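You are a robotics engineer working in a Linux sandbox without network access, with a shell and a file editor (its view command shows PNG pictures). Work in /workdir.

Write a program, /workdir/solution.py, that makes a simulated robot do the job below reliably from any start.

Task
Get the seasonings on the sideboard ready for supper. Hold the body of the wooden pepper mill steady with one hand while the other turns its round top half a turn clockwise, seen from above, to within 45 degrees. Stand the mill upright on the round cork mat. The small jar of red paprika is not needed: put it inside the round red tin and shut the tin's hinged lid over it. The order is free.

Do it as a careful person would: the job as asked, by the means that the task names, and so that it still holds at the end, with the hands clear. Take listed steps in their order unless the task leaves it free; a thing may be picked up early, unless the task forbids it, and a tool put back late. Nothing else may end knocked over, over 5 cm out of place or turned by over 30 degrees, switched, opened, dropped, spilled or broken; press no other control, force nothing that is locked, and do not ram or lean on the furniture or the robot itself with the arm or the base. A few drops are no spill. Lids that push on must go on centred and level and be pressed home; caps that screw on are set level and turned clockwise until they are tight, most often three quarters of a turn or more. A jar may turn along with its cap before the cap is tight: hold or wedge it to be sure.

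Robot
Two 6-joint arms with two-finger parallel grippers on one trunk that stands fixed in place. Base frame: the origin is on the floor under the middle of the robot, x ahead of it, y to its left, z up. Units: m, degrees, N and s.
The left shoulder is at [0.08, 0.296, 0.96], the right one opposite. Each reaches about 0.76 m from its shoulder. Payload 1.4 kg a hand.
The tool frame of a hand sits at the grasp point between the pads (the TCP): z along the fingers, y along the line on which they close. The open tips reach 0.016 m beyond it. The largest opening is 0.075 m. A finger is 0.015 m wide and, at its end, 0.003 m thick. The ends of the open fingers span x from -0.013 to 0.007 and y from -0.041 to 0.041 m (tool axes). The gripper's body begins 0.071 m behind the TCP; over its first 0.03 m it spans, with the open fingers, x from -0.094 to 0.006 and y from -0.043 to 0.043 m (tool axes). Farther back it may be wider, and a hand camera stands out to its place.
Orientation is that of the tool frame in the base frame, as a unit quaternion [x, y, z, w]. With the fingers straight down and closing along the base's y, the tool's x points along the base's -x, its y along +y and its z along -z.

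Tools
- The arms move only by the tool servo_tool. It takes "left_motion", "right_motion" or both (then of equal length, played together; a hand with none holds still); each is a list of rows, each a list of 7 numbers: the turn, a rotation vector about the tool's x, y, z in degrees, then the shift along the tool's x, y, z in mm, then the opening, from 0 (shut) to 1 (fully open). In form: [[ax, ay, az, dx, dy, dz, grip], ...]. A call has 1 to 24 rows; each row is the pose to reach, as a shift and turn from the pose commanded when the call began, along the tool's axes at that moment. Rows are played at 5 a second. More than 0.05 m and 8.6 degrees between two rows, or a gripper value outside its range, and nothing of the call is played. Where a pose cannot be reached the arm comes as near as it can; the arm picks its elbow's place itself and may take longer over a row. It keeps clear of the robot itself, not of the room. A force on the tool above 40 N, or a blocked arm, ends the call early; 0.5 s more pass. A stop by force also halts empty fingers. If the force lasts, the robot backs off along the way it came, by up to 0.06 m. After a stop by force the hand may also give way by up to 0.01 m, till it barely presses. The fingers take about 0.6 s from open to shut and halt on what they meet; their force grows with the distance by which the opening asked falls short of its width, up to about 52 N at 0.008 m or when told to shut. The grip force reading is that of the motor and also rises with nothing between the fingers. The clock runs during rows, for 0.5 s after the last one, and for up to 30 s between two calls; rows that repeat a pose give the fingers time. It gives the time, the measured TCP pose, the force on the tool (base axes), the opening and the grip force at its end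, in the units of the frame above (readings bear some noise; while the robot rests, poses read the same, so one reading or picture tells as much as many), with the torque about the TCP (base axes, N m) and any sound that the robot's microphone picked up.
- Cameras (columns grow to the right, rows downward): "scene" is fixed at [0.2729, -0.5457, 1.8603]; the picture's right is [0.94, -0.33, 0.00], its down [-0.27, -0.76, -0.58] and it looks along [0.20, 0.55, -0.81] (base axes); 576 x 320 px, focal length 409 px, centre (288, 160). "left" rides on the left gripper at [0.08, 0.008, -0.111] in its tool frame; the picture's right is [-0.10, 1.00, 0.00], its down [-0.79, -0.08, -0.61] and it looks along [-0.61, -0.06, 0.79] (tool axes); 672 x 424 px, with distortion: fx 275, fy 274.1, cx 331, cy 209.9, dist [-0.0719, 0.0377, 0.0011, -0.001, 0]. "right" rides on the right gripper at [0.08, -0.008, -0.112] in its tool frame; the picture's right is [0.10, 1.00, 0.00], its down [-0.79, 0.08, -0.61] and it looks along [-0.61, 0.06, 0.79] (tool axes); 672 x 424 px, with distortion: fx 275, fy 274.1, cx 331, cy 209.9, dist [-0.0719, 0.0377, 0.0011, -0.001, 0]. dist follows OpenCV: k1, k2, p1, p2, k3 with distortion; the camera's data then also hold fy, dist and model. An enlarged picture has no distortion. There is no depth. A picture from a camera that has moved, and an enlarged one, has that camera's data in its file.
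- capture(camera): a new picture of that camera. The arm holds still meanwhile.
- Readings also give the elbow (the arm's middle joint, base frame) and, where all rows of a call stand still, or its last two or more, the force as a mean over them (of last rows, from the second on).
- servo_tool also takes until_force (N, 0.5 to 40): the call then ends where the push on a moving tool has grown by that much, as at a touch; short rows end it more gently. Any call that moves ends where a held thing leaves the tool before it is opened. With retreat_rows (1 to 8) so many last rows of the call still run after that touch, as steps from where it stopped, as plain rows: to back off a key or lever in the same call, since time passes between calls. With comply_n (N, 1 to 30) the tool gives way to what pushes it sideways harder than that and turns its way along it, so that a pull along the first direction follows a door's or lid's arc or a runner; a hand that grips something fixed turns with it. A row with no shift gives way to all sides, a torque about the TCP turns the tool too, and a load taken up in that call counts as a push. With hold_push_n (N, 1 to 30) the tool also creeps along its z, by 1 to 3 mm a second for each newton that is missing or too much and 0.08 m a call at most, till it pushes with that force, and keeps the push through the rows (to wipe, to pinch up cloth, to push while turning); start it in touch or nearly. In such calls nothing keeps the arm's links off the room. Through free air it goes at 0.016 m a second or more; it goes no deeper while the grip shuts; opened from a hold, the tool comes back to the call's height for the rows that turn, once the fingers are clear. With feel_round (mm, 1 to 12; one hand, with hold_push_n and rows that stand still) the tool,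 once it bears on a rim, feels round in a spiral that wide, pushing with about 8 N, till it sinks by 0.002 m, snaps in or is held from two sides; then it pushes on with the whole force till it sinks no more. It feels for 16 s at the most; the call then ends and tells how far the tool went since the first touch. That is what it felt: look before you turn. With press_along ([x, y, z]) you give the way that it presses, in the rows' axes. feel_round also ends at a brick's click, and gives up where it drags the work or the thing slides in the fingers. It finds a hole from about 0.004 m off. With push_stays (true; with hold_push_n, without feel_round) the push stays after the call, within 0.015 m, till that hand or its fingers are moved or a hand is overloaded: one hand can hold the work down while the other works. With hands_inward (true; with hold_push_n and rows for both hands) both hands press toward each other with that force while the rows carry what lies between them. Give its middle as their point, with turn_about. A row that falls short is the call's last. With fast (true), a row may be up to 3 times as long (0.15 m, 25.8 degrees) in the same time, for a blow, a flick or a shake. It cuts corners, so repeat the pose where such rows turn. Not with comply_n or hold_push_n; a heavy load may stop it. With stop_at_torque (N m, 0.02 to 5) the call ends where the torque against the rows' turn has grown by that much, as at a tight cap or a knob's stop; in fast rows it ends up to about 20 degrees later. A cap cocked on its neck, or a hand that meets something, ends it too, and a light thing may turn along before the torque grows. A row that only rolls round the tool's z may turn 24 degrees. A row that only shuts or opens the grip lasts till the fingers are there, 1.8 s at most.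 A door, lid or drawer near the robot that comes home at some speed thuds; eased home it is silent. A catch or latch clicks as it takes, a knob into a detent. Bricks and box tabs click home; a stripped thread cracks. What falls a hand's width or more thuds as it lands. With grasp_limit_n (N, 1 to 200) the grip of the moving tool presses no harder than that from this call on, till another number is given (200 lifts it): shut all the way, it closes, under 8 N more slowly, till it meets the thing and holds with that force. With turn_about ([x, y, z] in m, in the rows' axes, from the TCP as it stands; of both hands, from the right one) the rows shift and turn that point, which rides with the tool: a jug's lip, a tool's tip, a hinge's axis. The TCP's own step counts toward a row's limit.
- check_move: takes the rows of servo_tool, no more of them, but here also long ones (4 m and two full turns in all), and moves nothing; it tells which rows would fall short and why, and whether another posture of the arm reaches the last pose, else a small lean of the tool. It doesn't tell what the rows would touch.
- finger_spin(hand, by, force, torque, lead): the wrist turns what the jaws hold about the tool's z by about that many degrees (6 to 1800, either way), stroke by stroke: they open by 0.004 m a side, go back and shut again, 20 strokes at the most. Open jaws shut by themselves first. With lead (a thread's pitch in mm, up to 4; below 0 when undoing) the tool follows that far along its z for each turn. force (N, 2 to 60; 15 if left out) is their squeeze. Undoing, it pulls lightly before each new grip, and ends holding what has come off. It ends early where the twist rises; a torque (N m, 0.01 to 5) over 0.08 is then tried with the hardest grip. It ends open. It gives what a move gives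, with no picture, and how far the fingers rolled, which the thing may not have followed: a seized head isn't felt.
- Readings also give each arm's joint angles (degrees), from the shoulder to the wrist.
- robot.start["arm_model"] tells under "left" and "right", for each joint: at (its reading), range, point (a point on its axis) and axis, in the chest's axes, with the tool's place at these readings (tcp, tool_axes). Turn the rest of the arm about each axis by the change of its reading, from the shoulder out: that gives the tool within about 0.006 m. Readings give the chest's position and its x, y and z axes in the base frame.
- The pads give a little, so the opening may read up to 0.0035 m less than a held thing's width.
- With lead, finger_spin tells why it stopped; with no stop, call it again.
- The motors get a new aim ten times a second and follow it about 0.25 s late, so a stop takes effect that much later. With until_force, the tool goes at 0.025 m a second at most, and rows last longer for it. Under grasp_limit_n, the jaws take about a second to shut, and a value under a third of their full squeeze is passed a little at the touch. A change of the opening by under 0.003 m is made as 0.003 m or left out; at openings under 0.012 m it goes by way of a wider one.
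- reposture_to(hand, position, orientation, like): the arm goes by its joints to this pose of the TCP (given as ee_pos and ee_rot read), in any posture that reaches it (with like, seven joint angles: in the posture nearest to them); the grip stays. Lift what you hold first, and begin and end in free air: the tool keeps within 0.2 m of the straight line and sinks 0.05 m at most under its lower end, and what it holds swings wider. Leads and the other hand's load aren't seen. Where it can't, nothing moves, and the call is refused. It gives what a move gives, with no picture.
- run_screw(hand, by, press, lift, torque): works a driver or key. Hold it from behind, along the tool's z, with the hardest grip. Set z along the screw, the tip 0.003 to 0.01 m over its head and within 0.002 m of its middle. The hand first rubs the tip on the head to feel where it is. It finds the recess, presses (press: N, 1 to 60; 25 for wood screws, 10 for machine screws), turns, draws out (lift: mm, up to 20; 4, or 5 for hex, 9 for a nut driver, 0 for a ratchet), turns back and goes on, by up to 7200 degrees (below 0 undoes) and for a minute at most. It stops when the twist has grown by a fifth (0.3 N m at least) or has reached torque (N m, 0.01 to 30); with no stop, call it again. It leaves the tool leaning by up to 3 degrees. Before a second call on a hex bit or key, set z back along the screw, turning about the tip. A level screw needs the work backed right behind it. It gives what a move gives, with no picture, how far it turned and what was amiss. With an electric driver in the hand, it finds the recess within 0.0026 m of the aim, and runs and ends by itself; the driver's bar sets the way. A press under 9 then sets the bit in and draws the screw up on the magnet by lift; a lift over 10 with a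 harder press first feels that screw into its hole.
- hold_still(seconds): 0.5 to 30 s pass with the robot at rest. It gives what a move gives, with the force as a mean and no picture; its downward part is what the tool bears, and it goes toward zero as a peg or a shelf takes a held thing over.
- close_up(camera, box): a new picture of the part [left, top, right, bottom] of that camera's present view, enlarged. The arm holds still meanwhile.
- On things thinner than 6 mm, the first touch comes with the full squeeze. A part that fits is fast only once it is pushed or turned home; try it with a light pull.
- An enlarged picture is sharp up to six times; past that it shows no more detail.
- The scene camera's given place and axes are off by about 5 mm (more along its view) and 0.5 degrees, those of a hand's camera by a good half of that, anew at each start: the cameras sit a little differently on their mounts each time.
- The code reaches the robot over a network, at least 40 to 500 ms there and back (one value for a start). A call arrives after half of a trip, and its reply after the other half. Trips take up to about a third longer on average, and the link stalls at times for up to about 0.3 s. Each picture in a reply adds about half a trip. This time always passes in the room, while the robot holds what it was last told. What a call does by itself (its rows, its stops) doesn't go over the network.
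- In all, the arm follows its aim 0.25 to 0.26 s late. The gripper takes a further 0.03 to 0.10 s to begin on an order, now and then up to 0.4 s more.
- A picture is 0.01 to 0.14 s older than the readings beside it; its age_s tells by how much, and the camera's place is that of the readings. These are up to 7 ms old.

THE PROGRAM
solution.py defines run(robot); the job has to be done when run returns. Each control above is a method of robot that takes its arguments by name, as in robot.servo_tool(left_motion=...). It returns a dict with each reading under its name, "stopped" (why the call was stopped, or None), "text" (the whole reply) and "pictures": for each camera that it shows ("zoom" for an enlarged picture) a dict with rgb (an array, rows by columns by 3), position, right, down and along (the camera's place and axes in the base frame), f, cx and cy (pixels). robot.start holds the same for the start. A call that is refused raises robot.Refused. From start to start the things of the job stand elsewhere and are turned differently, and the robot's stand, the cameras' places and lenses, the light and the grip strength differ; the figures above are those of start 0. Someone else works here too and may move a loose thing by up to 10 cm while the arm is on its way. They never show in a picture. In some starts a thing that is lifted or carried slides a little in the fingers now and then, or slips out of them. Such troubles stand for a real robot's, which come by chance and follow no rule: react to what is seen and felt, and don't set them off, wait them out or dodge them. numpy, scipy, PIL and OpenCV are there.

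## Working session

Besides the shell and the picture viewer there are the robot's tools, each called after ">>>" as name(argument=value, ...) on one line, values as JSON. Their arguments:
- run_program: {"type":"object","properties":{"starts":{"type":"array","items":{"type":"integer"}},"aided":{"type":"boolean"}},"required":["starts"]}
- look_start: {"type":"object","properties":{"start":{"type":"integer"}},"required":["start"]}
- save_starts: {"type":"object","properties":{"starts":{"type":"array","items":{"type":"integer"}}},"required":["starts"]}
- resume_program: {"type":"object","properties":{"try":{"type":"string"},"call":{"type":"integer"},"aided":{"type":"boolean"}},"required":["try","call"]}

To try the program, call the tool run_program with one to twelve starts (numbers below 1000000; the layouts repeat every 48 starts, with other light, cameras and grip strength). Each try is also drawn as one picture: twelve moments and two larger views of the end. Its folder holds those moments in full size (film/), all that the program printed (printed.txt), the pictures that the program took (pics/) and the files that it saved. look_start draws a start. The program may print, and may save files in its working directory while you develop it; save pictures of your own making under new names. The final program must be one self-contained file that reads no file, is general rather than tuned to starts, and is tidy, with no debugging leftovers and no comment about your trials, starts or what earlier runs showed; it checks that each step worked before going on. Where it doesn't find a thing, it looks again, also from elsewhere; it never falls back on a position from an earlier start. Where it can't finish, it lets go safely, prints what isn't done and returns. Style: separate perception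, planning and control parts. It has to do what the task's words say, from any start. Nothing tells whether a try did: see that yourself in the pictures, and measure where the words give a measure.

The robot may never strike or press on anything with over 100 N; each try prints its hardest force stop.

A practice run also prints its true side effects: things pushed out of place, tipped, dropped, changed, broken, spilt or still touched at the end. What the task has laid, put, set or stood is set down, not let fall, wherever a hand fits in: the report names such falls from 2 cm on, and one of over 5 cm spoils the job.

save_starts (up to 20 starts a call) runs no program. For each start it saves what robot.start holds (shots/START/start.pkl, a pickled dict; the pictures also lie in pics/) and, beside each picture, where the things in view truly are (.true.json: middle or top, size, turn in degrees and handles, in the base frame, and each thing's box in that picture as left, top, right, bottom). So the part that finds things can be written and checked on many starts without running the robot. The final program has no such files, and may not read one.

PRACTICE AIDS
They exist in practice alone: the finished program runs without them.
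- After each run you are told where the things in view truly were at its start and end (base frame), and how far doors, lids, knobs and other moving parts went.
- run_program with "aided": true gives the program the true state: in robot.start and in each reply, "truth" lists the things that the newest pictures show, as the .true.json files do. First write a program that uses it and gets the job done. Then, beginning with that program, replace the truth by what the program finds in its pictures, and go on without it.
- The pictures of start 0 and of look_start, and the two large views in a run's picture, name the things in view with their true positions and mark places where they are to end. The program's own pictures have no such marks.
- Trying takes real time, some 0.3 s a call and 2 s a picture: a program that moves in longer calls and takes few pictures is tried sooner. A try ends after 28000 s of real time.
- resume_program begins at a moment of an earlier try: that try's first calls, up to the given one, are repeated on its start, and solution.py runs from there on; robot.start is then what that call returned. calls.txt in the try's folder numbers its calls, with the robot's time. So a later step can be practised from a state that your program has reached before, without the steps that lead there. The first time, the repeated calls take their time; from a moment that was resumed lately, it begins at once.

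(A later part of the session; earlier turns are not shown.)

```bash
cd /workdir && ls && wc -l src/*.py && cp -r src src_ctx7 && cat src/40_task.py
```

```text
dev
pics
runs
shots
solution.py
src
src_ctx3
src_ctx4
src_ctx5
src_ctx6
start0
   104 src/00_head.py
   183 src/05_things.py
   672 src/10_perception.py
   539 src/20_planning.py
   113 src/30_control.py
   455 src/40_task.py
  2066 total
# ======================================================================================
# The job
# ======================================================================================

LOOKOUT, PARKING = 0.13, 0.33  # how far aside of the middle a hand looks over the sideboard, and waits
WIDTHS = {"mill": (0.034, 0.060), "head": (0.036, 0.056), "jar": (0.032, 0.047)}  # of jaws shut on these
SHOULDER_WIDTH = 0.0498  # jaws that stay wider than this have caught the mill's body along with its top


class NoRoom(Trouble):
    """No plan for a step has the margin that is asked."""


@dataclass
class Leeway:
    """What an attempt at a step puts up with."""

    first: float  # the margin that it asks before it begins
    later: float  # the margin that it asks once it is under way
    fall: float = 0.0  # how far the jar may fall in the tin


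LEEWAYS = [Leeway(GOOD, TIGHT), Leeway(TIGHT, TIGHT), Leeway(TIGHT, 0.0, 0.012), Leeway(0.0, -0.001, 0.012),
           Leeway(0.0, -0.002, 0.035), Leeway(-0.003, -0.004, 0.035), Leeway(-0.007, -0.008, 0.035)]
MISHAPS = 7  # after so many, lack of room apart, a step is given up


class Job:
    def __init__(self, robot):
        arms = {side: Arm(side, robot.start) for side in ("left", "right")}
        self.belief = Belief(arms, robot.start)
        self.sight = Sight(robot, self.belief)
        self.hands = {side: Hand(robot, arm, self.belief) for side, arm in arms.items()}
        self.mishaps = (Trouble, robot.Refused)
        self.failures = Counter()  # step: how often it has failed
        self.cramped = Counter()  # step: how often that was for lack of room
        self.leeway = LEEWAYS[0]
        self.jar_left_in_tin = False
        self.stowed = False  # whether that has been checked
        self.turned = 0.0  # how far the mill's top has been turned

    # ---- Getting about and looking ---------------------------------------------------

    def other(self, hand):
        return self.hands["left" if hand.side == "right" else "right"]

    def world(self):
        return World(self.sight.edge, self.belief.frames(), self.belief.lid_angle, self.sight.decor)

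    def clear_way(self, hand, stance):
        """A path on which a hand, with what it holds, gets to a stance."""
        centres, radii = zip(*self.belief.bulk(self.other(hand).side))
        world = replace(self.world(), other_arm=(np.concatenate(centres), np.concatenate(radii)))
        load = self.belief.load(hand.side)
        world = world.reaching(hand.stance[:3]).reaching(stance[:3]).without(*(load or ())[:1])
        plan = plan_path(world, hand.arm, hand.stance, stance, hand.width, load)
        if plan.margin < min(self.leeway.later, 0):
            raise NoRoom(f"the {hand.side} hand has no clear way")
        return plan.chains["path"]

    def travel(self, hand, stance):
        hand.hurry(self.clear_way(hand, stance))

    def stand_by(self, hand, aside=PARKING, target=None):
        """Takes an empty hand in front of the sideboard, from where its camera sees the things."""
        edge, side = self.sight.edge, hand.arm.side
        target = edge.points(side * max(aside - 0.23, 0), 0.1) if target is None else target
        stance = plan_lookout(self.world(), hand.arm, side * aside, target)
        if np.linalg.norm((stance - hand.stance) * STANCE_SCALE) > 0.025:
            self.travel(hand, stance)

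    def unknown(self):
        return [name for name in THINGS if name not in self.belief.anchors]

    def survey(self):
        """Finds the things and the sideboard's edge, and learns how far each hand is off."""
        self.sight.interpret(self.sight.scene, THINGS)
        self.sight.weigh_sideboard()
        for hand in self.hands.values():
            hand.follow(hand.stance - [0.06, 0, 0, 0, 0, 0], STEADY)
        for hand in self.hands.values():
            for aside in (LOOKOUT, PARKING):
                self.stand_by(hand, aside)
                self.sight.look(hand.side, *self.unknown())
                self.sight.weigh_sideboard()

    def views(self, name, first=None):
        """Looks for a thing from more and more places, and yields what each picture shows."""
        hands = sorted(self.hands.values(), key=lambda hand: hand is not first)
        for hand in hands:
            yield self.sight.look(hand.side, name)
        if name in self.belief.frames():
            yield self.sight.look_closely(self.belief.place(name), name)
        yield self.sight.look("scene", name)
        for hand in hands[::-1]:
            if hand.way_out is None and self.belief.load(hand.side) is None:
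                for aside in (LOOKOUT, -0.02, 0.45, PARKING):
                    try:
                        self.stand_by(hand, aside, self.belief.place(name) if name in self.belief.frames() else None)
                    except Trouble:
                        continue
                    yield self.sight.look(hand.side, name)
                yield self.sight.look("scene", name)

    def finds(self, name, first=None):
        return any(name in seen for seen in self.views(name, first))

    def locate(self, name, first=None):
        if not self.finds(name, first):
            raise Trouble(f"the {name} is not to be seen")
        return self.belief.place(name)

    def correction(self, hand, name, planned):
        """Looks at a thing anew, and tells by how much the stances are off that were planned in an earlier world."""
        self.locate(name, hand)
        if set(self.sight.absences) & set(planned.things):
            self.sight.look(self.other(hand).side)
        now, before = self.belief.frames()[name], planned.things[name]
        shift = middle(name, now) - middle(name, before)
        if np.linalg.norm(shift) > 0.012 or abs(now[:3, 2] @ before[:3, 2]) < np.cos(8 * DEG):
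            raise Trouble(f"the {name} is not where it was")
        if planned.differs(self.world(), 0.02):
            raise Trouble("something is not where it was")
        return np.r_[shift, 0, 0, 0]

    def draw_near(self, hand, name, planned, halt, opening):
        """Takes a hand to its halt before a thing, and looks on the way whether the thing is still there."""
        if abs(hand.opening - opening) > 0.002:
            hand.grip(opening)
        path = short_of(name, planned.things[name], self.clear_way(hand, halt))
        if len(path) > 1:
            hand.hurry(path)
            self.correction(hand, name, planned)
        self.travel(hand, halt)
        hand.way_out = opening, halt[None]

    def close_in(self, hand, name, chain, opening):
        """Brings the open jaws round a thing along a chain of stances, which is corrected by sight on the way."""
        planned = self.world()
        self.draw_near(hand, name, planned, chain[0], opening)
        halt, grasp = chain + self.correction(hand, name, planned)
        hand.follow(halt + (grasp - halt) * 0.4)
        grasp = chain[1] + self.correction(hand, name, planned)
        hand.follow(grasp)
        hand.settle(grasp)
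        return grasp

    def clasp(self, hand, part):
        hand.grip(0.0)
        self.check_width(hand, part)

    @staticmethod
    def holds(hand, part):
        return WIDTHS[part][0] < hand.width < WIDTHS[part][1]

    def check_width(self, hand, part):
        if not self.holds(hand, part):
            raise Trouble(f"the {hand.side} hand does not hold the {part}")

    # ---- Carrying --------------------------------------------------------------------

    def carry_plan(self, world, name, goal):
        """The better hand's plan for carrying a thing to the goal."""
        plans, ends = [], np.array([world.things[name][:3, 3], goal.point(world)])
        for arm in sorted(self.belief.arms.values(), key=lambda arm: np.linalg.norm(ends - arm.base, axis=1).max()):
            if not plans or plans[0].margin < 1.5 * GOOD and np.linalg.norm(ends - arm.base, axis=1).max() < 0.78:
                plans.append(plan_carry(world, arm, name, goal))
        return max(plans, key=lambda plan: plan.margin)

    def route(self, name, goal):
        """The first leg's goal and plan: to the goal itself, or to a spot from where it is easier to reach."""
        world = self.world()
        best = goal, self.carry_plan(world, name, goal)
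        margin = best[1].margin
        for spot in free_spots(world, name, goal.point(world)) if margin < GOOD else []:
            halt, there = Goal(spot, lying=goal.lying), lying_pose(name, spot, 0.0) if goal.lying else pose(spot)
            second = self.carry_plan(world.with_thing(name, there), name, goal)
            if second.margin > margin + 0.003:
                first = self.carry_plan(world, name, halt)
                if first.margin > margin + 0.003:
                    best, margin = (halt, first), min(first.margin, second.margin)
            if margin > 1.3 * GOOD:
                break
        if margin < self.leeway.first:
            raise NoRoom(f"there is too little room to carry the {name}")
        self.leeway = replace(self.leeway, first=self.leeway.later)
        return best

    def carry(self, name, goal):
        """Takes a thing to the goal, and returns the hand that has put it there."""
        for _ in range(3):
            goal = replace(goal, lying=lies(self.belief.frames()[name]))
            leg, plan = self.route(name, goal)
            hand = self.hands[plan.arm.name]
            self.stand_by(self.other(hand))
            self.close_in(hand, name, plan.chains["pick"], plan.chains["opening"])
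            self.clasp(hand, name)
            self.belief.set_held(name, hand.side)
            hand.lying, hand.way_out = goal.lying, None
            hand.lift()
            self.put(hand, leg, plan)
            if leg is goal:
                return hand
            self.locate(name, hand)
        raise NoRoom(f"there is no way for the {name}")

    def check_load(self, hand):
        """Feels and looks whether a load is still held, and how. Tells which things were seen."""
        name = self.belief.load(hand.side)[0]
        self.check_width(hand, name)
        return self.sight.look(hand.side, name)

    def convey(self, hand, stance):
        """Takes a load towards a stance, leg by leg, for as long as it keeps its seat and the things their places."""
        world, (name, grip) = self.world(), self.belief.load(hand.side)
        *first_legs, last_leg = legs(world, name, grip, self.clear_way(hand, stance))
        hand.trim = hand.sag
        for leg in first_legs:
            hand.follow(leg, STEADY)
            self.check_load(hand)
            slide = np.linalg.norm((self.belief.load(hand.side)[1] - grip)[:3, 3])
            if slide > 0.006 or world.without(name).differs(self.world(), 0.008):
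                return
        hand.follow(last_leg, STEADY)

    def put(self, hand, goal, plan=None):
        """Stands what a hand holds at the goal, and leaves it."""
        name = self.belief.load(hand.side)[0]
        for attempt in range(9):
            seen = self.check_load(hand)
            if goal.thing and goal.thing not in seen:
                self.locate(goal.thing, self.other(hand))
                self.stand_by(self.other(hand))
            plan = plan_put(self.world(), hand.arm, *self.belief.load(hand.side), goal, plan)
            if plan.margin < self.leeway.later:
                raise NoRoom(f"there is no room to put the {name} down")
            chain = plan.chains["put"]
            if np.linalg.norm((chain[0] - hand.stance) * STANCE_SCALE) < 0.02 + 0.002 * attempt:
                break
            self.convey(hand, chain[0])
        else:
            raise Trouble(f"the {name} does not get to its place")
        hand.way_out = (TIN_OPENING, chain[-2::-1]) if goal.in_tin else (WIDEST, approach(chain[-1], goal.lying)[:1])
        hand.lower(chain, to_floor=not goal.fall)
        self.check_width(hand, name)
        self.set_free(name)
        hand.back_out()

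    def set_free(self, name):
        """Takes a thing that is no longer held to rest right below where it was."""
        frame = self.belief.frames()[name]
        spot = middle(name, frame)
        spot[2] = self.world().support(spot)
        frame = lying_pose(name, spot, bearing(frame[:3, 2])) if lies(frame) else pose(spot)
        self.belief.set_resting(name, frame, spreads([5, 5, 0.3], [0, 0, 5]))
        if name == "jar" and np.linalg.norm((spot - self.belief.place("tin"))[:2]) < RADIUS["tin"]:
            del self.belief.anchors[name]
            self.jar_left_in_tin = True

    def let_go(self, hand):
        """Empties a hand after a mishap, and takes it out of the way."""
        load = self.belief.load(hand.side)
        if load and self.holds(hand, load[0]):
            if hand.way_out is not None:
                hand.follow(hand.way_out[1][-1:] if load[0] == "mill" else hand.way_out[1])
                hand.way_out = None
            here = self.belief.place(load[0])
            self.put(hand, Goal(free_spots(self.world(), load[0], here, near=True)[0], 0.01, lying=hand.lying))
        elif load:
            self.set_free(load[0])
            hand.way_out = hand.way_out or (WIDEST, approach(hand.stance, hand.lying)[:1])
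        hand.back_out()
        self.stand_by(hand)

    # ---- The four steps --------------------------------------------------------------

    def tin_views(self, hand):
        """Looks into the tin from more and more places, and yields what each picture shows."""
        yield self.sight.look(hand.side, "tin")
        yield self.sight.look_closely(self.belief.place("tin"), "tin")
        for each in (hand, self.other(hand)):
            plan = plan_peek(self.world(), each.arm)
            if plan.margin > 0:
                self.stand_by(self.other(each))
                self.travel(each, plan.chains["peek"][0])
                yield self.sight.look(each.side, "tin")

    def jar_is_in_tin(self, hand):
        """Its cap shows in there; or it has been let go there, and shows nowhere else."""
        return any({"tin", "lid"} & seen and self.sight.matcher.wood_in_tin(self.belief) > 0.0001
                   for seen in self.tin_views(hand)) or self.jar_left_in_tin and not self.finds("jar")

    def stow_jar(self):
        hand = self.hands["right"]
        self.locate("tin", hand)
        if not self.jar_left_in_tin and self.finds("jar"):
            hand = self.carry("jar", Goal("tin", 0.03, 0.05, self.leeway.fall))
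        self.stowed = self.jar_left_in_tin = self.jar_is_in_tin(hand)
        if not self.stowed:
            raise Trouble("the jar is not to be seen in the tin")
        self.belief.anchors.pop("jar", None)

    def shut_lid(self):
        self.locate("lid", self.hands["right"])
        plans, planned, place = [], self.world(), self.belief.place("lid")
        for arm in sorted(self.belief.arms.values(), key=lambda arm: np.linalg.norm(place - arm.base)):
            if not plans or plans[0].margin < GOOD:
                plans.append(plan_lid(planned, arm))
        plan = max(plans, key=lambda each: each.margin)
        if plan.margin < self.leeway.first:
            raise NoRoom("there is too little room to shut the lid")
        hand, chains = self.hands[plan.arm.name], plan.chains
        self.stand_by(self.other(hand))
        self.draw_near(hand, "lid", planned, chains["enter"][0], chains["openings"][0])
        shift = self.correction(hand, "lid", planned)
        hand.follow(chains["enter"] + shift)
        hand.settle(chains["enter"][1] + shift, 0.004)
        hand.way_out = None
        hand.follow(chains["swing"][1:] + shift, openings=chains["openings"][1:])
        hand.follow(chains["leave"][1:] + shift)
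        self.belief.set_lid(0.0, 3 * DEG)
        self.belief.loosen("tin", spreads([6, 6, 0], [0, 0, 5]))
        self.stand_by(hand)
        self.belief.set_lid(LID_OPEN, 2 * DEG)  # it counts as open until a picture shows it otherwise
        self.locate("lid", self.other(hand))
        if not self.lid_is_shut():
            raise Trouble("the lid is not shut")

    def turning_plan(self, in_place):
        world, arms = self.world(), list(self.belief.arms.values())
        plans = [plan_turning(world, holder, turner, in_place) for holder, turner in (arms, arms[::-1])]
        now = self.belief.place("mill")
        return max(plans, key=lambda plan: plan.margin - 0.02 * np.linalg.norm(plan.chains["foot"] - now))

    def turn_top(self):
        self.locate("mill")
        plan = self.turning_plan(in_place=True)
        if plan.margin < GOOD:
            plan = self.turning_plan(in_place=False)
            if plan.margin >= self.leeway.first:
                self.locate("mill", self.carry("mill", Goal(plan.chains["foot"])))
                plan = self.turning_plan(in_place=True)
        if plan.margin < self.leeway.first:
            raise NoRoom("there is too little room for both hands at the mill")
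        holder = self.hands[plan.arm.name]
        turner = self.other(holder)
        self.stand_by(turner)
        self.close_in(holder, "mill", turning_chains(self.belief.place("mill"), plan.chains["angles"])["hold"], WIDEST)
        self.clasp(holder, "mill")
        self.belief.loosen("mill", spreads([3, 3, 0], 0))
        reach = turning_chains(self.belief.place("mill"), plan.chains["angles"])["reach"]
        begin = self.close_in(turner, "mill", reach, HEAD_OPENING)
        while not self.top_is_turned():
            self.stroke(holder, turner, begin)
        turner.back_out()
        self.stand_by(turner)
        holder.back_out()

    def stroke(self, holder, turner, begin):
        """Turns the mill's top on by one stroke, and takes the open jaws back for the next."""
        self.clasp(turner, "head")
        for _ in range(2):
            if turner.width > SHOULDER_WIDTH:
                turner.grip(HEAD_OPENING)
                begin[2] = turner.stance[2] + 0.005
                turner.settle(begin)
                self.clasp(turner, "head")
        before = {hand: self.belief.tool(hand.side)[:3, :3] for hand in (holder, turner)}
        try:
            turner.follow(swung(begin, -min(STROKE, np.pi - self.turned)))
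        finally:
            body, top = (turn_vector(self.belief.tool(hand.side)[:3, :3] @ axes.T)[2] for hand, axes in before.items())
            self.turned += body - top
        self.check_width(turner, "head")
        self.check_width(holder, "mill")
        if body - top < 3 * DEG:
            raise Trouble("the mill's top does not turn")
        turner.grip(HEAD_OPENING)
        turner.follow(begin)
        turner.settle(begin, 0.003)

    def stand_mill(self):
        self.locate("mat")
        self.locate("mill")
        self.locate("mill", self.carry("mill", Goal("mat", 0.02)))
        if not self.mill_is_on_mat():
            raise Trouble("the mill is not on the mat")

    # ---- The order of the steps ------------------------------------------------------

    def lid_is_shut(self):
        return self.belief.lid_angle < 5 * DEG

    def top_is_turned(self):
        return self.turned > np.pi - 10 * DEG

    def mill_is_on_mat(self):
        return not {"mill", "mat"} & set(self.unknown()) and not self.belief.holder("mill") and np.linalg.norm(
            (self.belief.place("mill") - self.belief.place("mat"))[:2]) < 0.045

    def given_up(self, step):
        return self.failures[step] - self.cramped[step] >= MISHAPS or self.cramped[step] >= len(LEEWAYS)

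    def open_steps(self):
        """What is not done yet, and whether it may come next."""
        steps = {self.stow_jar: (self.stowed, True), self.shut_lid: (self.lid_is_shut(), self.stowed),
                 self.turn_top: (self.top_is_turned(), True),
                 self.stand_mill: (self.mill_is_on_mat(), self.top_is_turned() or self.given_up(self.turn_top))}
        return {step: ready for step, (done, ready) in steps.items() if not done}

    def next_step(self):
        """A step that lacks room, or has failed twice, waits for the others, which may clear its way."""
        steps = [step for step, ready in self.open_steps().items() if ready and not self.given_up(step)]
        return min(steps, key=lambda step: (self.failures[step] + self.cramped[step]) // 2, default=None)

    def attempt(self, step):
        self.leeway = LEEWAYS[self.cramped[step]]
        try:
            step()
        except self.mishaps as mishap:
            print(f"{step.__name__}: {mishap}")
            self.sight.may_lie.add("jar")
            self.failures[step] += 1
            self.cramped[step] += isinstance(mishap, NoRoom)
            self.clear_hands()

    def clear_hands(self):
        for hand in sorted(self.hands.values(), key=lambda hand: (hand.way_out is None, -hand.stance[2])):
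            for _ in range(3):
                try:
                    self.let_go(hand)
                    break
                except self.mishaps as mishap:
                    print(f"clearing the {hand.side} hand: {mishap}")

    def review(self):
        """Takes the hands clear and looks everything over."""
        self.clear_hands()
        for side in self.hands:
            self.sight.look(side)


def run(robot):
    job = Job(robot)
    job.attempt(job.survey)
    for _ in range(3):
        while step := job.next_step():
            job.attempt(step)
        job.review()
        if not job.next_step():
            break
    undone = [step.__name__.replace("_", " ") for step in job.open_steps()]
    print("Not done: " + ", ".join(undone) if undone else "Done.")
```

```bash
cd /workdir && cat src/00_head.py src/05_things.py
```

```text
"""Seasonings for supper: paprika into the tin, lid shut, mill top turned, mill onto the mat.

The file has five parts: the things of the job, perception, planning, control and the job itself.
Lengths are in metres and angles in radians; poses are 4 x 4 matrices in the base frame.
"""
import copy
from collections import Counter
from dataclasses import dataclass, replace

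import cv2
import numpy as np
from scipy.spatial.distance import cdist
from scipy.spatial.transform import Rotation

DEG = np.pi / 180
UP = np.array([0.0, 0.0, 1.0])


def pose(position, rotation=np.eye(3)):
    """Pose matrices from positions and rotation matrices, broadcast against each other."""
    position, rotation = np.asarray(position, float), np.asarray(rotation, float)
    out = np.zeros(np.broadcast_shapes(position.shape[:-1], rotation.shape[:-2]) + (4, 4))
    out[..., :3, :3], out[..., :3, 3], out[..., 3, 3] = rotation, position, 1.0
    return out


def inverse(frame):
    back = np.swapaxes(frame[..., :3, :3], -1, -2)
    return pose(-np.einsum("...ij,...j->...i", back, frame[..., :3, 3]), back)


def apply(frame, points):
    """Points (n x 3) carried by one pose or by a stack of poses."""
    return np.asarray(points) @ np.swapaxes(frame[..., :3, :3], -1, -2) + frame[..., None, :3, 3]


def spin(axis, angle):
    """Rotation matrices about the x (0), y (1) or z (2) axis."""
    angle = np.asarray(angle, float)
    out = np.zeros(angle.shape + (3, 3))
    i, j = (axis + 1) % 3, (axis + 2) % 3
    out[..., axis, axis] = 1.0
    out[..., i, i] = out[..., j, j] = np.cos(angle)
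    out[..., j, i], out[..., i, j] = np.sin(angle), -np.sin(angle)
    return out


def turn(vector):
    return Rotation.from_rotvec(vector).as_matrix()


def turn_vector(rotation):
    return Rotation.from_matrix(rotation).as_rotvec()


def nudge(steps):
    """Poses from rows of six: a shift and a rotation vector."""
    return pose(steps[..., :3], turn(steps[..., 3:].reshape(-1, 3)).reshape(steps.shape[:-1] + (3, 3)))


def twist(frame):
    return np.concatenate([frame[..., :3, 3], turn_vector(frame[..., :3, :3])], -1)


def heading(azimuth):
    """Level unit vectors at these azimuths."""
    return np.stack([np.cos(azimuth), np.sin(azimuth), np.zeros_like(azimuth)], -1)


def bearing(vector):
    return np.arctan2(vector[1], vector[0])


def shifted(frame, shift):
    return pose(frame[..., :3, 3] + shift, frame[..., :3, :3])


def unit(vectors):
    return vectors / np.maximum(np.linalg.norm(vectors, axis=-1, keepdims=True), 1e-12)


def search(judge, low, high, first=600, rounds=14, brood=120, seeds=(), enough=-np.inf):
    """Evolutionary search in a box. judge maps rows of parameters to (scores, margins).

    The search begins anew a few times while the best margin is not far below zero, but not enough.
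    """
    rng, found = np.random.default_rng(0), []
    low, high = np.asarray(low, float), np.asarray(high, float)
    for _ in range(4):
        trials = np.vstack([*(() if found else seeds), rng.uniform(low, high, (first, len(low)))])
        scores, rooms = np.hstack([judge(part) for part in np.array_split(trials, len(trials) // brood + 1)])
        for step in range(rounds):
            best = np.argsort(-scores)[:brood // (4 + step) + 2]
            spread = (high - low) * 0.2 * 0.82 ** step * (rng.random((brood, len(low))) < 0.6)
            young = np.clip(trials[rng.choice(best, brood)] + spread * rng.normal(size=spread.shape), low, high)
            trials, (scores, rooms) = np.vstack([trials[best], young]), (
                np.r_[old[best], new] for old, new in zip((scores, rooms), judge(young)))
        found.append((scores.max(), trials[scores.argmax()], rooms[scores.argmax()]))
        _, choice, margin = max(found, key=lambda each: each[0])
        if not -0.012 < margin < enough:
            break
    return choice, margin


# ======================================================================================
# The things of the job and the robot's build
# ======================================================================================

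TOP, APRON = 0.93, 0.07  # height of the sideboard's top, and its thickness

THINGS = ("tin", "mat", "mill", "jar")
# Outlines of the round things as (radius, height), from the middle of the foot to the middle of the top.
OUTLINES = {name: np.array(points) / 1000 for name, points in {
    "mill": [(0, 0), (25.5, 0), (28.5, 4), (28.8, 12), (28, 18), (23.4, 29), (19.7, 40), (19.9, 46), (21.5, 54),
             (25, 66), (19.8, 67), (25.5, 80), (22.2, 92.5), (18.5, 96.5), (11, 99.5), (5.2, 100.5), (5, 106),
             (0, 106)],
    "jar": [(0, 0), (18.8, 0), (20.6, 3), (20.6, 57), (18.5, 60), (19.8, 60.5), (19.8, 74), (18, 75), (0, 75)],
    "mat": [(0, 0), (89, 0), (90, 2), (90, 12), (88, 14), (0, 14)],
    "tin": [(0, 0), (67, 0), (70, 3), (70, 100), (0, 100)],
    "lid": [(0, 0), (70.8, 0), (70.8, 7), (40, 10.5), (0, 12)],
}.items()}
RADIUS = {name: outline[:, 0].max() for name, outline in OUTLINES.items()}
HEIGHT = {name: outline[:, 1].max() for name, outline in OUTLINES.items()}
GRIP_HEIGHTS = {"mill": (0.042, 0.085), "jar": (0.060, 0.068)}  # where they are best grasped, and at the highest
GRIP_WIDTH = {"mill": 0.051, "jar": 0.041}
JAR_CAP = 0.060  # height at which the jar's wooden cap begins
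MILL_NECK = 0.072  # a height between the body's shoulder and the widest part of the mill's top
TIN_WALL, TIN_FLOOR = 0.003, 0.009
HINGE = np.array([0.073, 0.0, 0.101])  # in the tin's frame, whose x points at the hinge
KNOB = np.array([-0.031, 0.0, 0.023])  # in the lid's frame
LID_OPEN = 105 * DEG
# The decorations, in a frame whose x points to the back and whose origin lies under the wire carrier's middle.
CARRIER_DEPTH = 0.34  # how far behind the front edge that is
CARRIER = np.array([(-0.082, -0.122, 0.0), (0.082, 0.122, 0.35)])  # opposite corners, as for the radio and the twigs
RADIO = np.array([(-0.07, 0.275, 0.0), (0.1, 0.545, 0.16)])
TWIGS = np.array([(-0.12, -0.275, 0.21), (0.1, 0.325, 0.5)])
VASE_FOOT, VASE_OUTLINE = np.array([-0.07, -0.315, 0.0]), np.array([(0.054, 0.0), (0.053, 0.09), (0.074, 0.2)])


def lid_frame(tin, angle):
    """Pose of the middle of the lid's underside at these opening angles."""
    return tin @ pose(HINGE, spin(1, angle)) @ pose([-HINGE[0], 0.0, 0.0])


def middle(name, frame):
    return frame[..., :3, 3] + HEIGHT[name] / 2 * frame[..., :3, 2]


def lies(frame):
    return abs(frame[2, 2]) < 0.7


def lying_pose(name, spot, azimuth):
    """Poses of a thing that lies on its side, with its middle over a spot and its top towards an azimuth."""
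    return pose(spot + RADIUS[name] * UP - HEIGHT[name] / 2 * heading(azimuth), spin(2, azimuth) @ spin(1, np.pi / 2))


@dataclass
class Edge:
    """The front edge of the sideboard's top."""

    front: float  # its distance from the robot's middle
    facing: float  # azimuth from it towards the back

    def depth(self, points):
        return (points * heading(self.facing)).sum(-1) - self.front

    def points(self, along, depth=0.0):
        """Points of the top's plane, so far to the left and so far behind the edge."""
        along, ahead = (np.asarray(each)[..., None] for each in (along, self.front + depth))
        return ahead * heading(self.facing) + along * heading(self.facing + np.pi / 2) + TOP * UP

    def decor_frames(self, along):
        """The decorations' frame, for these places of the wire carrier along the edge."""
        return pose(self.points(along, CARRIER_DEPTH), spin(2, self.facing))


WIDEST = 0.075  # opening of the jaws
LEVEL_TOOL = np.array([[0.0, 0.0, 1.0], [0.0, 1.0, 0.0], [-1.0, 0.0, 0.0]])  # fingers ahead, camera below


def tool_pose(stance):
    """Tool poses from stances: x, y, z, then the fingers' azimuth, their dip and the roll about them."""
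    stance = np.asarray(stance, float)
    return pose(stance[..., :3],
                spin(2, stance[..., 3]) @ spin(1, stance[..., 4]) @ spin(0, stance[..., 5]) @ LEVEL_TOOL)


def stance_of(frame):
    axes = frame[..., :3, :3] @ LEVEL_TOOL.T
    dip = np.arcsin(np.clip(-axes[..., 2, 0], -1, 1))
    upright = dip > 80 * DEG  # azimuth and roll are one and the same here, so the roll is taken as none
    azimuth = np.where(upright, np.arctan2(-axes[..., 0, 1], axes[..., 1, 1]),
                       np.arctan2(axes[..., 1, 0], axes[..., 0, 0]))
    rest = spin(2, -azimuth) @ axes
    angles = [azimuth, np.arctan2(-rest[..., 2, 0], rest[..., 0, 0]), np.arctan2(-rest[..., 1, 2], rest[..., 1, 1])]
    return np.concatenate([frame[..., :3, 3], np.stack(angles, -1)], -1)


def seat(grip):
    """A round thing's pose in the hand once the jaws have shut, which centres it and squares it to them."""
    axis = grip[..., :3, 2]
    return pose(grip[..., :3, 3] * [1, 0, 1], turn(np.cross(axis, axis * [1, 0, 1])) @ grip[..., :3, :3])


def _finger_balls():
    """Balls (x, y, z, radius) that fill the triangular finger on the +y side of shut jaws."""
    balls = []
    for z, back in [(13, -5), (6, -13), (-2, -21), (-11, -29), (-21, -38), (-32, -47), (-43, -58), (-54, -74),
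                    (-64, -92)]:
        radius, front = min(1.8 + 0.125 * (16 - z), 11), 7.5 - z / 30
        count = int(np.clip(np.ceil((front - back) / (3 * radius)), 2, 4))
        balls += [(x, radius, z, radius) for x in np.linspace(front - radius, back + radius, count)]
    return np.array(balls) / 1000


class Arm:
    """Kinematics and bulk of one arm. Joints: yaw, shoulder, elbow, wrist dip, wrist yaw, roll."""

    SHOULDER, UPPER, FORE, WRIST, TOOL = 0.02, 0.264, np.array([0.245, 0, 0.06]), 0.074, np.array([0.1663, 0, -0.044])
    LOW = np.array([-140, -88, 14, -88, -88, -118]) * DEG
    HIGH = np.array([140, 118, 175, 88, 88, 118]) * DEG
    FINGER = _finger_balls()
    # Convex groups of balls: the link that carries them (6 is the tool), then x, y, z and radius in mm.
    BULK = [(link, np.array(balls) / 1000) for link, balls in [
        (6, [(x, y, -84, 17) for x in (-9, -44, -79) for y in (-28, 0, 28)]),
        (6, [(-44, 0, z, 31) for z in (-110, -135, -160, -180)]),
        (6, [(x, 0, -122, 8) for x in (0, 15, 30, 45, 60)] + [(82, 0, -119, 18)]),
        (3, [(74, 0, 62, 38), (40, 0, 45, 30), (0, 0, 0, 42)]),
        (2, [(x, 0, 60, 32) for x in (50, 95, 140, 185, 225)]),
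        (1, [(0, 0, z, 42) for z in (66, 132, 198, 264)])]]
    CAMERA = np.array([0.08, 0.0, -0.111])  # in the tool's frame
    CAMERA_GROUP = 4  # the place of the camera's stalk among the groups, after the two fingers

    def __init__(self, name, start):
        self.name, self.side = name, 1 if name == "left" else -1
        points = np.array(start["arm_model"][name]["point"]) + start["chest position"]
        self.base = np.array([points[0, 0], points[0, 1], points[1, 2]])
        self.offsets = np.zeros(6)  # true minus read joint angles, as far as they are known

    def read_joints(self, reply):
        yaw, shoulder, _, elbow, dip, swing, roll = np.array(reply[self.name + "_joint angles"]) * DEG
        return np.array([-self.side * yaw, shoulder, elbow, dip, self.side * (swing - np.pi / 2), -self.side * roll])

    def links(self, joints):
        """Poses of the six links and of the tool."""
        joints = np.moveaxis(np.asarray(joints), -1, 0)
        frames = [pose(self.base, spin(2, joints[0]))]
        for shift, axis, angle in [([self.SHOULDER, 0, 0], 1, joints[1]), (self.UPPER * UP, 1, joints[2] - np.pi / 2),
                                   (self.FORE, 1, joints[3]), ([self.WRIST, 0, 0], 2, joints[4]),
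                                   (np.zeros(3), 0, joints[5])]:
            frames.append(frames[-1] @ pose(shift, spin(axis, angle)))
        return frames + [frames[-1] @ pose(self.TOOL, LEVEL_TOOL)]

    def tool(self, joints):
        return self.links(joints)[-1]

    def solve(self, tool):
        """Joint angles for tool poses, and the slack: about how far the tool is from the limits of its reach."""
        axes = tool[..., :3, :3] @ LEVEL_TOOL.T
        wrist = tool[..., :3, 3] - axes @ self.TOOL - self.base
        yaw = np.arctan2(wrist[..., 1], wrist[..., 0])
        axes = spin(2, -yaw) @ axes
        dip = np.arctan2(-axes[..., 2, 0], axes[..., 0, 0])
        out = np.hypot(wrist[..., 0], wrist[..., 1]) - self.SHOULDER - self.WRIST * np.cos(dip)
        up = wrist[..., 2] + self.WRIST * np.sin(dip)
        span, fore, kink = np.hypot(out, up), np.linalg.norm(self.FORE), np.arctan2(self.FORE[2], self.FORE[0])
        bend = np.arccos(np.clip((span ** 2 - self.UPPER ** 2 - fore ** 2) / (2 * self.UPPER * fore), -1, 1))
        shoulder = np.arctan2(out, up) - np.arctan2(fore * np.sin(bend), self.UPPER + fore * np.cos(bend))
        swing, roll = np.arcsin(np.clip(axes[..., 1, 0], -1, 1)), np.arctan2(-axes[..., 1, 2], axes[..., 1, 1])
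        joints = np.stack([yaw, shoulder, bend + kink, dip - shoulder - bend - kink + np.pi / 2, swing, roll], -1)
        room = np.minimum(joints - self.offsets - self.LOW, self.HIGH - joints + self.offsets).min(-1)
        return joints, np.minimum(self.UPPER + fore - span, 0.15 * room + np.where(bend > 0.1, 0, 1))

    def groups(self, joints, opening):
        """The arm's bulk as convex groups of balls (centres, radii); the two fingers come first."""
        links = self.links(joints)
        aside = links[6][..., None, :3, 1] * np.asarray(opening)[..., None, None] / 2
        fingers = [(apply(links[6], self.FINGER[:, :3] * [1, side, 1]) + side * aside, self.FINGER[:, 3])
                   for side in (1, -1)]
        return fingers + [(apply(links[link], balls[:, :3]), balls[:, 3]) for link, balls in self.BULK]

    def balls(self, joints, opening):
        centres, radii = zip(*self.groups(joints, opening))
        return np.concatenate(centres, -2), np.concatenate(radii)
```

```bash
cd /workdir && sed -n 1,340p src/10_perception.py
```

```text
# ======================================================================================
# Perception
# ======================================================================================

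RED, WOOD = range(2)
COLOUR = {"tin": RED, "lid": RED, "mat": WOOD, "mill": WOOD, "jar": RED}
CONVINCING = {"tin": 0.68, "lid": 0.6, "mat": 0.7, "mill": 0.66, "jar": 0.48}  # how well a contour must be borne out
KNOWN, NEW, DOUBTED = 0.8, 1.0, 1.15  # the share of that asked at a thing's known place, a new one, one seen empty
TILE = 0.06  # side of the squares in which the sideboard is searched


def ramp(values, low, high):
    return np.clip((values - low) / (high - low), 0, 1)


def sample(image, pixels):
    """Interpolated values of an image at pixel positions; zero outside."""
    flat = pixels.reshape(-1, 2).astype(np.float32)
    grid = np.pad(flat, ((0, 512 - len(flat) % 512), (0, 0))).reshape(-1, 512, 2)
    values = cv2.remap(image, grid, None, cv2.INTER_LINEAR).reshape((-1,) + image.shape[2:])
    return values[:len(flat)].reshape(pixels.shape[:-1] + image.shape[2:])


class Picture:
    """An undistorted, white-balanced picture with maps of how red and how wood-coloured each pixel is."""

    def __init__(self, camera, data):
        self.camera = camera
        self.focal = np.array([data["f"], data.get("fy", data["f"])])
        self.centre = np.array([data["cx"], data["cy"]]) - 0.5
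        axes = Rotation.from_matrix(np.c_[data["right"], data["down"], data["along"]])
        self.given = pose(data["position"], axes.as_matrix())
        rgb = data["rgb"].astype(np.float32)
        if "dist" in data:
            lens = np.array([[self.focal[0], 0, self.centre[0]], [0, self.focal[1], self.centre[1]], [0, 0, 1]])
            rgb = cv2.undistort(rgb, lens, np.asarray(data["dist"]))
        self.size = np.array(rgb.shape[1::-1])
        patches = cv2.resize(rgb, None, fx=0.25, fy=0.25, interpolation=cv2.INTER_AREA).reshape(-1, 3) + 1
        patches = patches[patches.mean(1) >= np.percentile(patches.mean(1), 40)]
        tint = 1 - patches.min(1) / patches.max(1) + (patches.max(1) > 250)
        white = np.median(patches[tint <= np.percentile(tint, 60)], 0)
        self.rgb = rgb * (white.mean() / white)
        hue, saturation, value = cv2.split(cv2.cvtColor(cv2.GaussianBlur(self.rgb, (0, 0), 0.7), cv2.COLOR_RGB2HSV))
        hue, lit = (hue + 180) % 360 - 180, ramp(value, 8, 25)
        red = lit * ramp(saturation, 0.25, 0.45) * ramp(hue, -25, -12) * ramp(hue, 19, 12)
        wood = lit * ramp(saturation, 0.2, 0.38) * ramp(hue, 12, 19) * ramp(hue, 62, 50)
        self.colours = np.dstack([red, wood]).astype(np.float32)

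    def project(self, camera, points):
        """Pixel positions of points for a pose of the camera; points behind it land far outside."""
        local = apply(inverse(camera), points)
        return np.clip(local[..., :2] / np.maximum(local[..., 2:], 1e-3) * self.focal + self.centre, -3e3, 3e3)

    def inside(self, pixels, border):
        return np.all((pixels > border) & (pixels < self.size - 1 - border), -1)

    def stencil(self, camera, bodies):
        """A mask of the pixels covered by convex bodies, each given by points."""
        mask = np.zeros(self.size[::-1], np.uint8)
        for points in bodies:
            if apply(inverse(camera), points)[:, 2].max() > 0.01:
                corners = np.round(self.project(camera, points) * 8).astype(np.int32)
                cv2.fillConvexPoly(mask, cv2.convexHull(corners), 1, shift=3)
        return mask


class Shape:
    """A round thing's surface, sampled so that its contour from any side comes quickly."""

    def __init__(self, name):
        self.name, outline = name, OUTLINES[name]
        self.step = 0.0015 if RADIUS[name] < 0.05 else 0.003
        sides = np.diff(outline, axis=0)
        normals = unit(np.c_[sides[:, 1], -sides[:, 0]])
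        walls, rims = [], []
        for k, (corner, side, normal) in enumerate(zip(outline, sides, normals)):
            count = max(1, round(np.linalg.norm(side) / self.step))
            if abs(normal[0]) > 1e-3:
                walls += [[*(corner + side * (i + 0.5) / count), *normal] for i in range(count)]
            if k and sides[k - 1, 0] * side[1] > sides[k - 1, 1] * side[0]:
                angles = np.arange(0, 2 * np.pi, self.step / corner[0])
                rims += [[*corner, angle, *normals[k - 1], *normal] for angle in angles]
        self.walls, self.rims = np.array(walls).T, np.array(rims).T
        ring = heading(np.arange(32) * np.pi / 16)
        rings = [radius * ring + height * UP for radius, height in outline]
        self.slices = np.array([np.r_[lower, upper] for lower, upper in zip(rings, rings[1:])])

    def contour(self, picture, camera, frame, spacing=4):
        """Points of the contour some pixels apart, its outward normals in the picture, and the colours inside it."""
        eye = apply(inverse(frame), camera[None, :3, 3])[0]
        range_, facing = max(np.hypot(*eye[:2]), 1e-6), bearing(eye)
        radius, height, out, up = self.walls
        cosine = (radius + up / out * (height - eye[2])) / range_
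        radius, height, out, up, cosine = (np.tile(row[abs(cosine) < 1], 2)[:, None]
                                           for row in (radius, height, out, up, cosine))
        sides = heading(facing + np.arccos(cosine[:, 0]) * np.repeat([1, -1], len(cosine) // 2))
        radii, heights, angle, out0, up0, out1, up1 = self.rims
        across, above = range_ * np.cos(angle - facing) - radii, eye[2] - heights
        keep = (across * out0 + above * up0 > 0) != (across * out1 + above * up1 > 0)
        round_ = heading(angle[keep])
        points = np.r_[radius * sides + height * UP, radii[keep, None] * round_ + heights[keep, None] * UP]
        outward = np.r_[out * sides + up * UP, (out0 + out1)[keep, None] * round_ + (up0 + up1)[keep, None] * UP]
        normals = np.cross(np.r_[out * UP - up * sides, np.cross(UP, round_)], points - eye)
        normals *= np.sign((normals * outward).sum(1))[:, None]
        stride = max(1.0, spacing * np.linalg.norm(eye) / picture.focal[0] / self.step)
        pick = np.arange(0, len(points), stride).astype(int)
        points, normals = points[pick], unit((normals[pick] @ frame[:3, :3].T @ camera[:3, :3])[:, :2])
        colours = np.full(len(points), COLOUR[self.name])
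        if self.name == "jar":
            colours[points[:, 2] > JAR_CAP] = WOOD
        return apply(frame, points), normals, colours


SHAPES = {name: Shape(name) for name in OUTLINES}
BALL = unit(np.array([(x, y, z) for x in (-1, 0, 1) for y in (-1, 0, 1) for z in (-1, 0, 1) if x or y or z], float))


def bodies_of(frames):
    """Convex bodies, each given by points, that fill the things at these poses."""
    return [body for name, frame in frames.items() for body in apply(frame, SHAPES[name].slices)]


def colour_at(maps, pixels, colours):
    return np.choose(colours, np.moveaxis(sample(maps, pixels), -1, 0))


def contrast(maps, pixels, normals, colours, reach):
    """How much more of its own colour lies just inside each point of a contour than just outside."""
    return colour_at(maps, pixels - reach * normals, colours) - colour_at(maps, pixels + reach * normals, colours)


def find_edges(picture, pixels, normals, colours, reach):
    """The likeliest edge within reach along each normal: its place, and how clear it is from 0 to 1."""
    steps = np.arange(-reach - 3, reach + 3.1, 0.5)
    lines = pixels[:, None] + steps[:, None] * normals[:, None]
    rgb = sum(sample(picture.rgb, lines + side * normals[:, None, ::-1] * [1, -1]) for side in (-1, 0, 1)) / 3
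    own = colour_at(picture.colours, lines, colours[:, None])
    change = rgb[:, 8:-4] - rgb[:, 4:-8]
    grey = change.mean(-1, keepdims=True)
    slope = np.sqrt(((change - grey) ** 2 + 0.07 * grey ** 2).sum(-1)) / (rgb.mean((1, 2))[:, None] + 30)
    merit = slope * (0.1 + own[:, :-12]) * (1.4 - own[:, 12:]) * np.exp(-0.5 * (steps[6:-6] / reach) ** 2)
    rows, best = np.arange(len(pixels))[:, None], merit.argmax(1)
    for _ in range(4):
        best = np.clip(best, 1, slope.shape[1] - 2)
        before, peak, after = slope[rows, best[:, None] + [-1, 0, 1]].T
        curvature = np.minimum(2 * (before - 2 * peak + after), -1e-9)
        offset = steps[6:-6][best] + 0.5 * np.clip((before - after) / curvature, -1, 1)
        best = best + np.argmax([before, peak, after], 0) - 1
    return pixels + offset[:, None] * normals, np.minimum(merit.max(1) / 0.08, 1)


def spreads(shift, angle):
    """Six standard deviations from millimetres and degrees."""
    return np.r_[np.broadcast_to(shift, 3) / 1000, np.broadcast_to(angle, 3) * DEG]


class Belief:
    """Where the things, the cameras and the hands truly are: a Kalman filter fed with contours.

    An arm is off by its joints' offsets and by a shift, measured at the pose that it starts in, which both last,
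    and by a sway, which changes as it moves.
    """

    PARTS = ["scene", *OUTLINES,
             *(f"{side} {part}" for side in ("left", "right") for part in ("joints", "shift", "sway", "mount"))]
    SWAY = spreads(1.3, 0.25)
    RESTING = spreads([30, 30, 0.3], [0, 0, 15])
    HELD, SLID = spreads([4, 0.7, 4], [1, 5, 1]), spreads([6, 1.5, 6], [4, 8, 4])

    def __init__(self, arms, start):
        self.arms = arms  # kept as they truly are, for planning
        self.models = copy.deepcopy(arms)  # as the readings have them
        self.slot = {part: slice(6 * k, 6 * k + 6) for k, part in enumerate(self.PARTS)}
        self.mean, self.covariance = np.zeros(6 * len(self.PARTS)), np.zeros((6 * len(self.PARTS),) * 2)
        self.anchors = {}  # thing: (the hand that holds it or a fixed pose, its pose seen from there)
        self.joints, self.tools, self.openings = {}, {}, {}  # each arm's latest readings
        self.reset("scene", spreads([5, 5, 10], 0.6))
        for side in arms:
            self.reset(side + " joints", np.array([0.5, 0.5, 0.5, 3.5, 2.5, 3]) * DEG)
            self.reset(side + " shift", spreads([4, 4, 2.5], 0))
            self.reset(side + " mount", spreads([2, 2, 3.5], 0.35))
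            self.reset(side + " sway", self.SWAY)
        self.set_lid(LID_OPEN, 2 * DEG)
        self.note(start)
        self.first_joints = dict(self.joints)

    def copy(self):
        other = copy.copy(self)
        other.mean, other.covariance, other.anchors = self.mean.copy(), self.covariance.copy(), dict(self.anchors)
        return other

    def adopt(self, other):
        self.mean, self.covariance, self.anchors = other.mean, other.covariance, other.anchors
        for side, arm in self.arms.items():
            arm.offsets = self.mean[self.slot[side + " joints"]].copy()
            arm.base = self.models[side].base + self._shift(side, self.mean)

    def reset(self, part, deviations, keep=0.0):
        """Forgets what is known of a part, all of it or all but a share."""
        slot = self.slot[part]
        self.mean[slot] *= keep
        self.covariance[slot, :] *= keep
        self.covariance[:, slot] *= keep
        self.covariance[slot, slot] += np.diag((1 - keep ** 2) * deviations ** 2)

    def loosen(self, part, deviations):
        self.covariance[self.slot[part], self.slot[part]] += np.diag(deviations ** 2)

    def note(self, reply):
        """Takes in the arms' readings."""
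        for side, arm in self.arms.items():
            joints = arm.read_joints(reply)
            moved = np.linalg.norm(joints - self.joints.get(side, joints))
            self.reset(side + " sway", self.SWAY, keep=np.exp(-moved / 0.5))
            self.loosen(side + " joints", np.full(6, 0.06 * DEG * np.sqrt(moved)))
            self.joints[side], self.openings[side] = joints, reply[side + "_width"]
            self.tools[side] = pose(reply[side + "_ee_pos"], Rotation.from_quat(reply[side + "_ee_rot"]).as_matrix())

    def set_lid(self, angle, deviation):
        self.reset("lid", np.r_[deviation, np.zeros(5)])
        self.mean[self.slot["lid"].start] = angle

    def set_resting(self, name, frame, deviations=RESTING):
        self.anchors[name] = pose(frame[:3, 3]), pose(np.zeros(3), frame[:3, :3])
        self.reset(name, deviations)

    def set_held(self, name, side):
        self.anchors[name] = side, seat(inverse(self.tool(side)) @ self.frames()[name])
        self.reset(name, self.HELD)

    def set_slid(self, name, way):
        """A held thing has slid down in the jaws by about so much since they shut."""
        self.reset(name, self.SLID)
        self.mean[self.slot[name]][:3] = -way * self.anchors[name][1][:3, 2]

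    def holder(self, name):
        parent = self.anchors.get(name, (None,))[0]
        return parent if isinstance(parent, str) else None

    def load(self, side):
        """What a hand holds and its pose in the hand, or None."""
        for name in self.anchors:
            if self.holder(name) == side:
                return name, nudge(self.mean[self.slot[name]]) @ self.anchors[name][1]
        return None

    def place(self, name):
        return self.frames()[name][:3, 3]

    @property
    def lid_angle(self):
        return self.mean[self.slot["lid"].start]

    def _shift(self, side, state):
        model, first = self.models[side], self.first_joints[side]
        drift = model.tool(first + state[..., self.slot[side + " joints"]]) - model.tool(first)
        return state[..., self.slot[side + " shift"]][..., :3] - drift[..., :3, 3]

    def error(self, side, joints, state=None):
        """The motion that takes a hand from where it is read at these joint angles to where it is."""
        state, model = self.mean if state is None else state, self.models[side]
        tool = shifted(model.tool(joints + state[..., self.slot[side + " joints"]]), self._shift(side, state))
        return tool @ nudge(state[..., self.slot[side + " sway"]]) @ inverse(model.tool(joints))

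    def tool(self, side, state=None):
        return self.error(side, self.joints[side], state) @ self.tools[side]

    def bulk(self, side):
        arm = self.arms[side]
        return arm.groups(self.joints[side] + arm.offsets, self.openings[side])

    def camera(self, picture, state=None):
        state, side = self.mean if state is None else state, picture.camera
        if side == "scene":
            return picture.given @ nudge(state[..., self.slot["scene"]])
        mount = nudge(state[..., self.slot[side + " mount"]])
        return self.error(side, self.joints[side], state) @ picture.given @ mount

    def frames(self, state=None):
        state = self.mean if state is None else state
        frames = {name: (self.tool(parent, state) if isinstance(parent, str) else parent)
                  @ nudge(state[..., self.slot[name]]) @ local for name, (parent, local) in self.anchors.items()}
        if "tin" in frames:
            frames["lid"] = lid_frame(frames["tin"], state[..., self.slot["lid"].start])
        return frames


@dataclass
class Fit:
    """The outcome of matching the belief to one picture."""

    belief: Belief
    surprise: float  # squared size of the belief's change, in standard deviations
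    quality: dict  # thing: how well the picture bears out the part of its contour that is in view
    visible: dict  # thing: that part's share

    def shows(self, name, demand=KNOWN):
        return (self.surprise < 50 and self.visible.get(name, 0) > (0.25 if demand == KNOWN else 0.4)
                and self.quality[name] > CONVINCING[name] * demand)

    def lacks(self, name):
        """Whether the thing's place is in good view and plainly empty."""
        return self.visible.get(name, 0) > 0.6 and self.quality[name] < 0.5 * CONVINCING[name]

    def seen(self):
        return {name for name in self.visible if self.shows(name)}

    def missing(self):
        """The things that the picture should show, but doesn't."""
        return {name for name, share in self.visible.items() if share > 0.45} - self.seen()


class Matcher:
    """Matches a belief to one picture."""

    def __init__(self, picture, belief, edge):
        self.picture = picture
        camera = belief.camera(picture)
        self.screens = []  # what hides things: (distance from the camera, mask)
        for side in belief.arms:
            groups = belief.bulk(side)[:Arm.CAMERA_GROUP] if side == picture.camera else belief.bulk(side)
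            for count, (centres, radii) in enumerate(groups):
                swell = 0.008 if side != picture.camera else 0.002 if count < 2 else 0.011
                points = (centres[:, None] + (radii[:, None, None] + swell) * BALL).reshape(-1, 3)
                self.screens.append((np.linalg.norm(centres - camera[:3, 3], axis=1).min() - 0.03,
                                     picture.stencil(camera, [points])))
        if edge is not None and camera[2, 3] < TOP + 0.003:
            border = edge.points(np.linspace(-0.7, 0.7, 57))
            front = np.concatenate([border + rise * UP for rise in (0.003, -0.03, -0.1)])
            front = front[apply(inverse(camera), front)[:, 2] > 0.005]
            self.screens.append((0.0, picture.stencil(camera, [front] if len(front) else [])))

    def screen(self, distance):
        mask = np.zeros(self.picture.size[::-1], np.uint8)
        for near, cover in self.screens:
            if near < distance:
                mask |= cover
        return mask

    def contours(self, belief, state, names, border):
```

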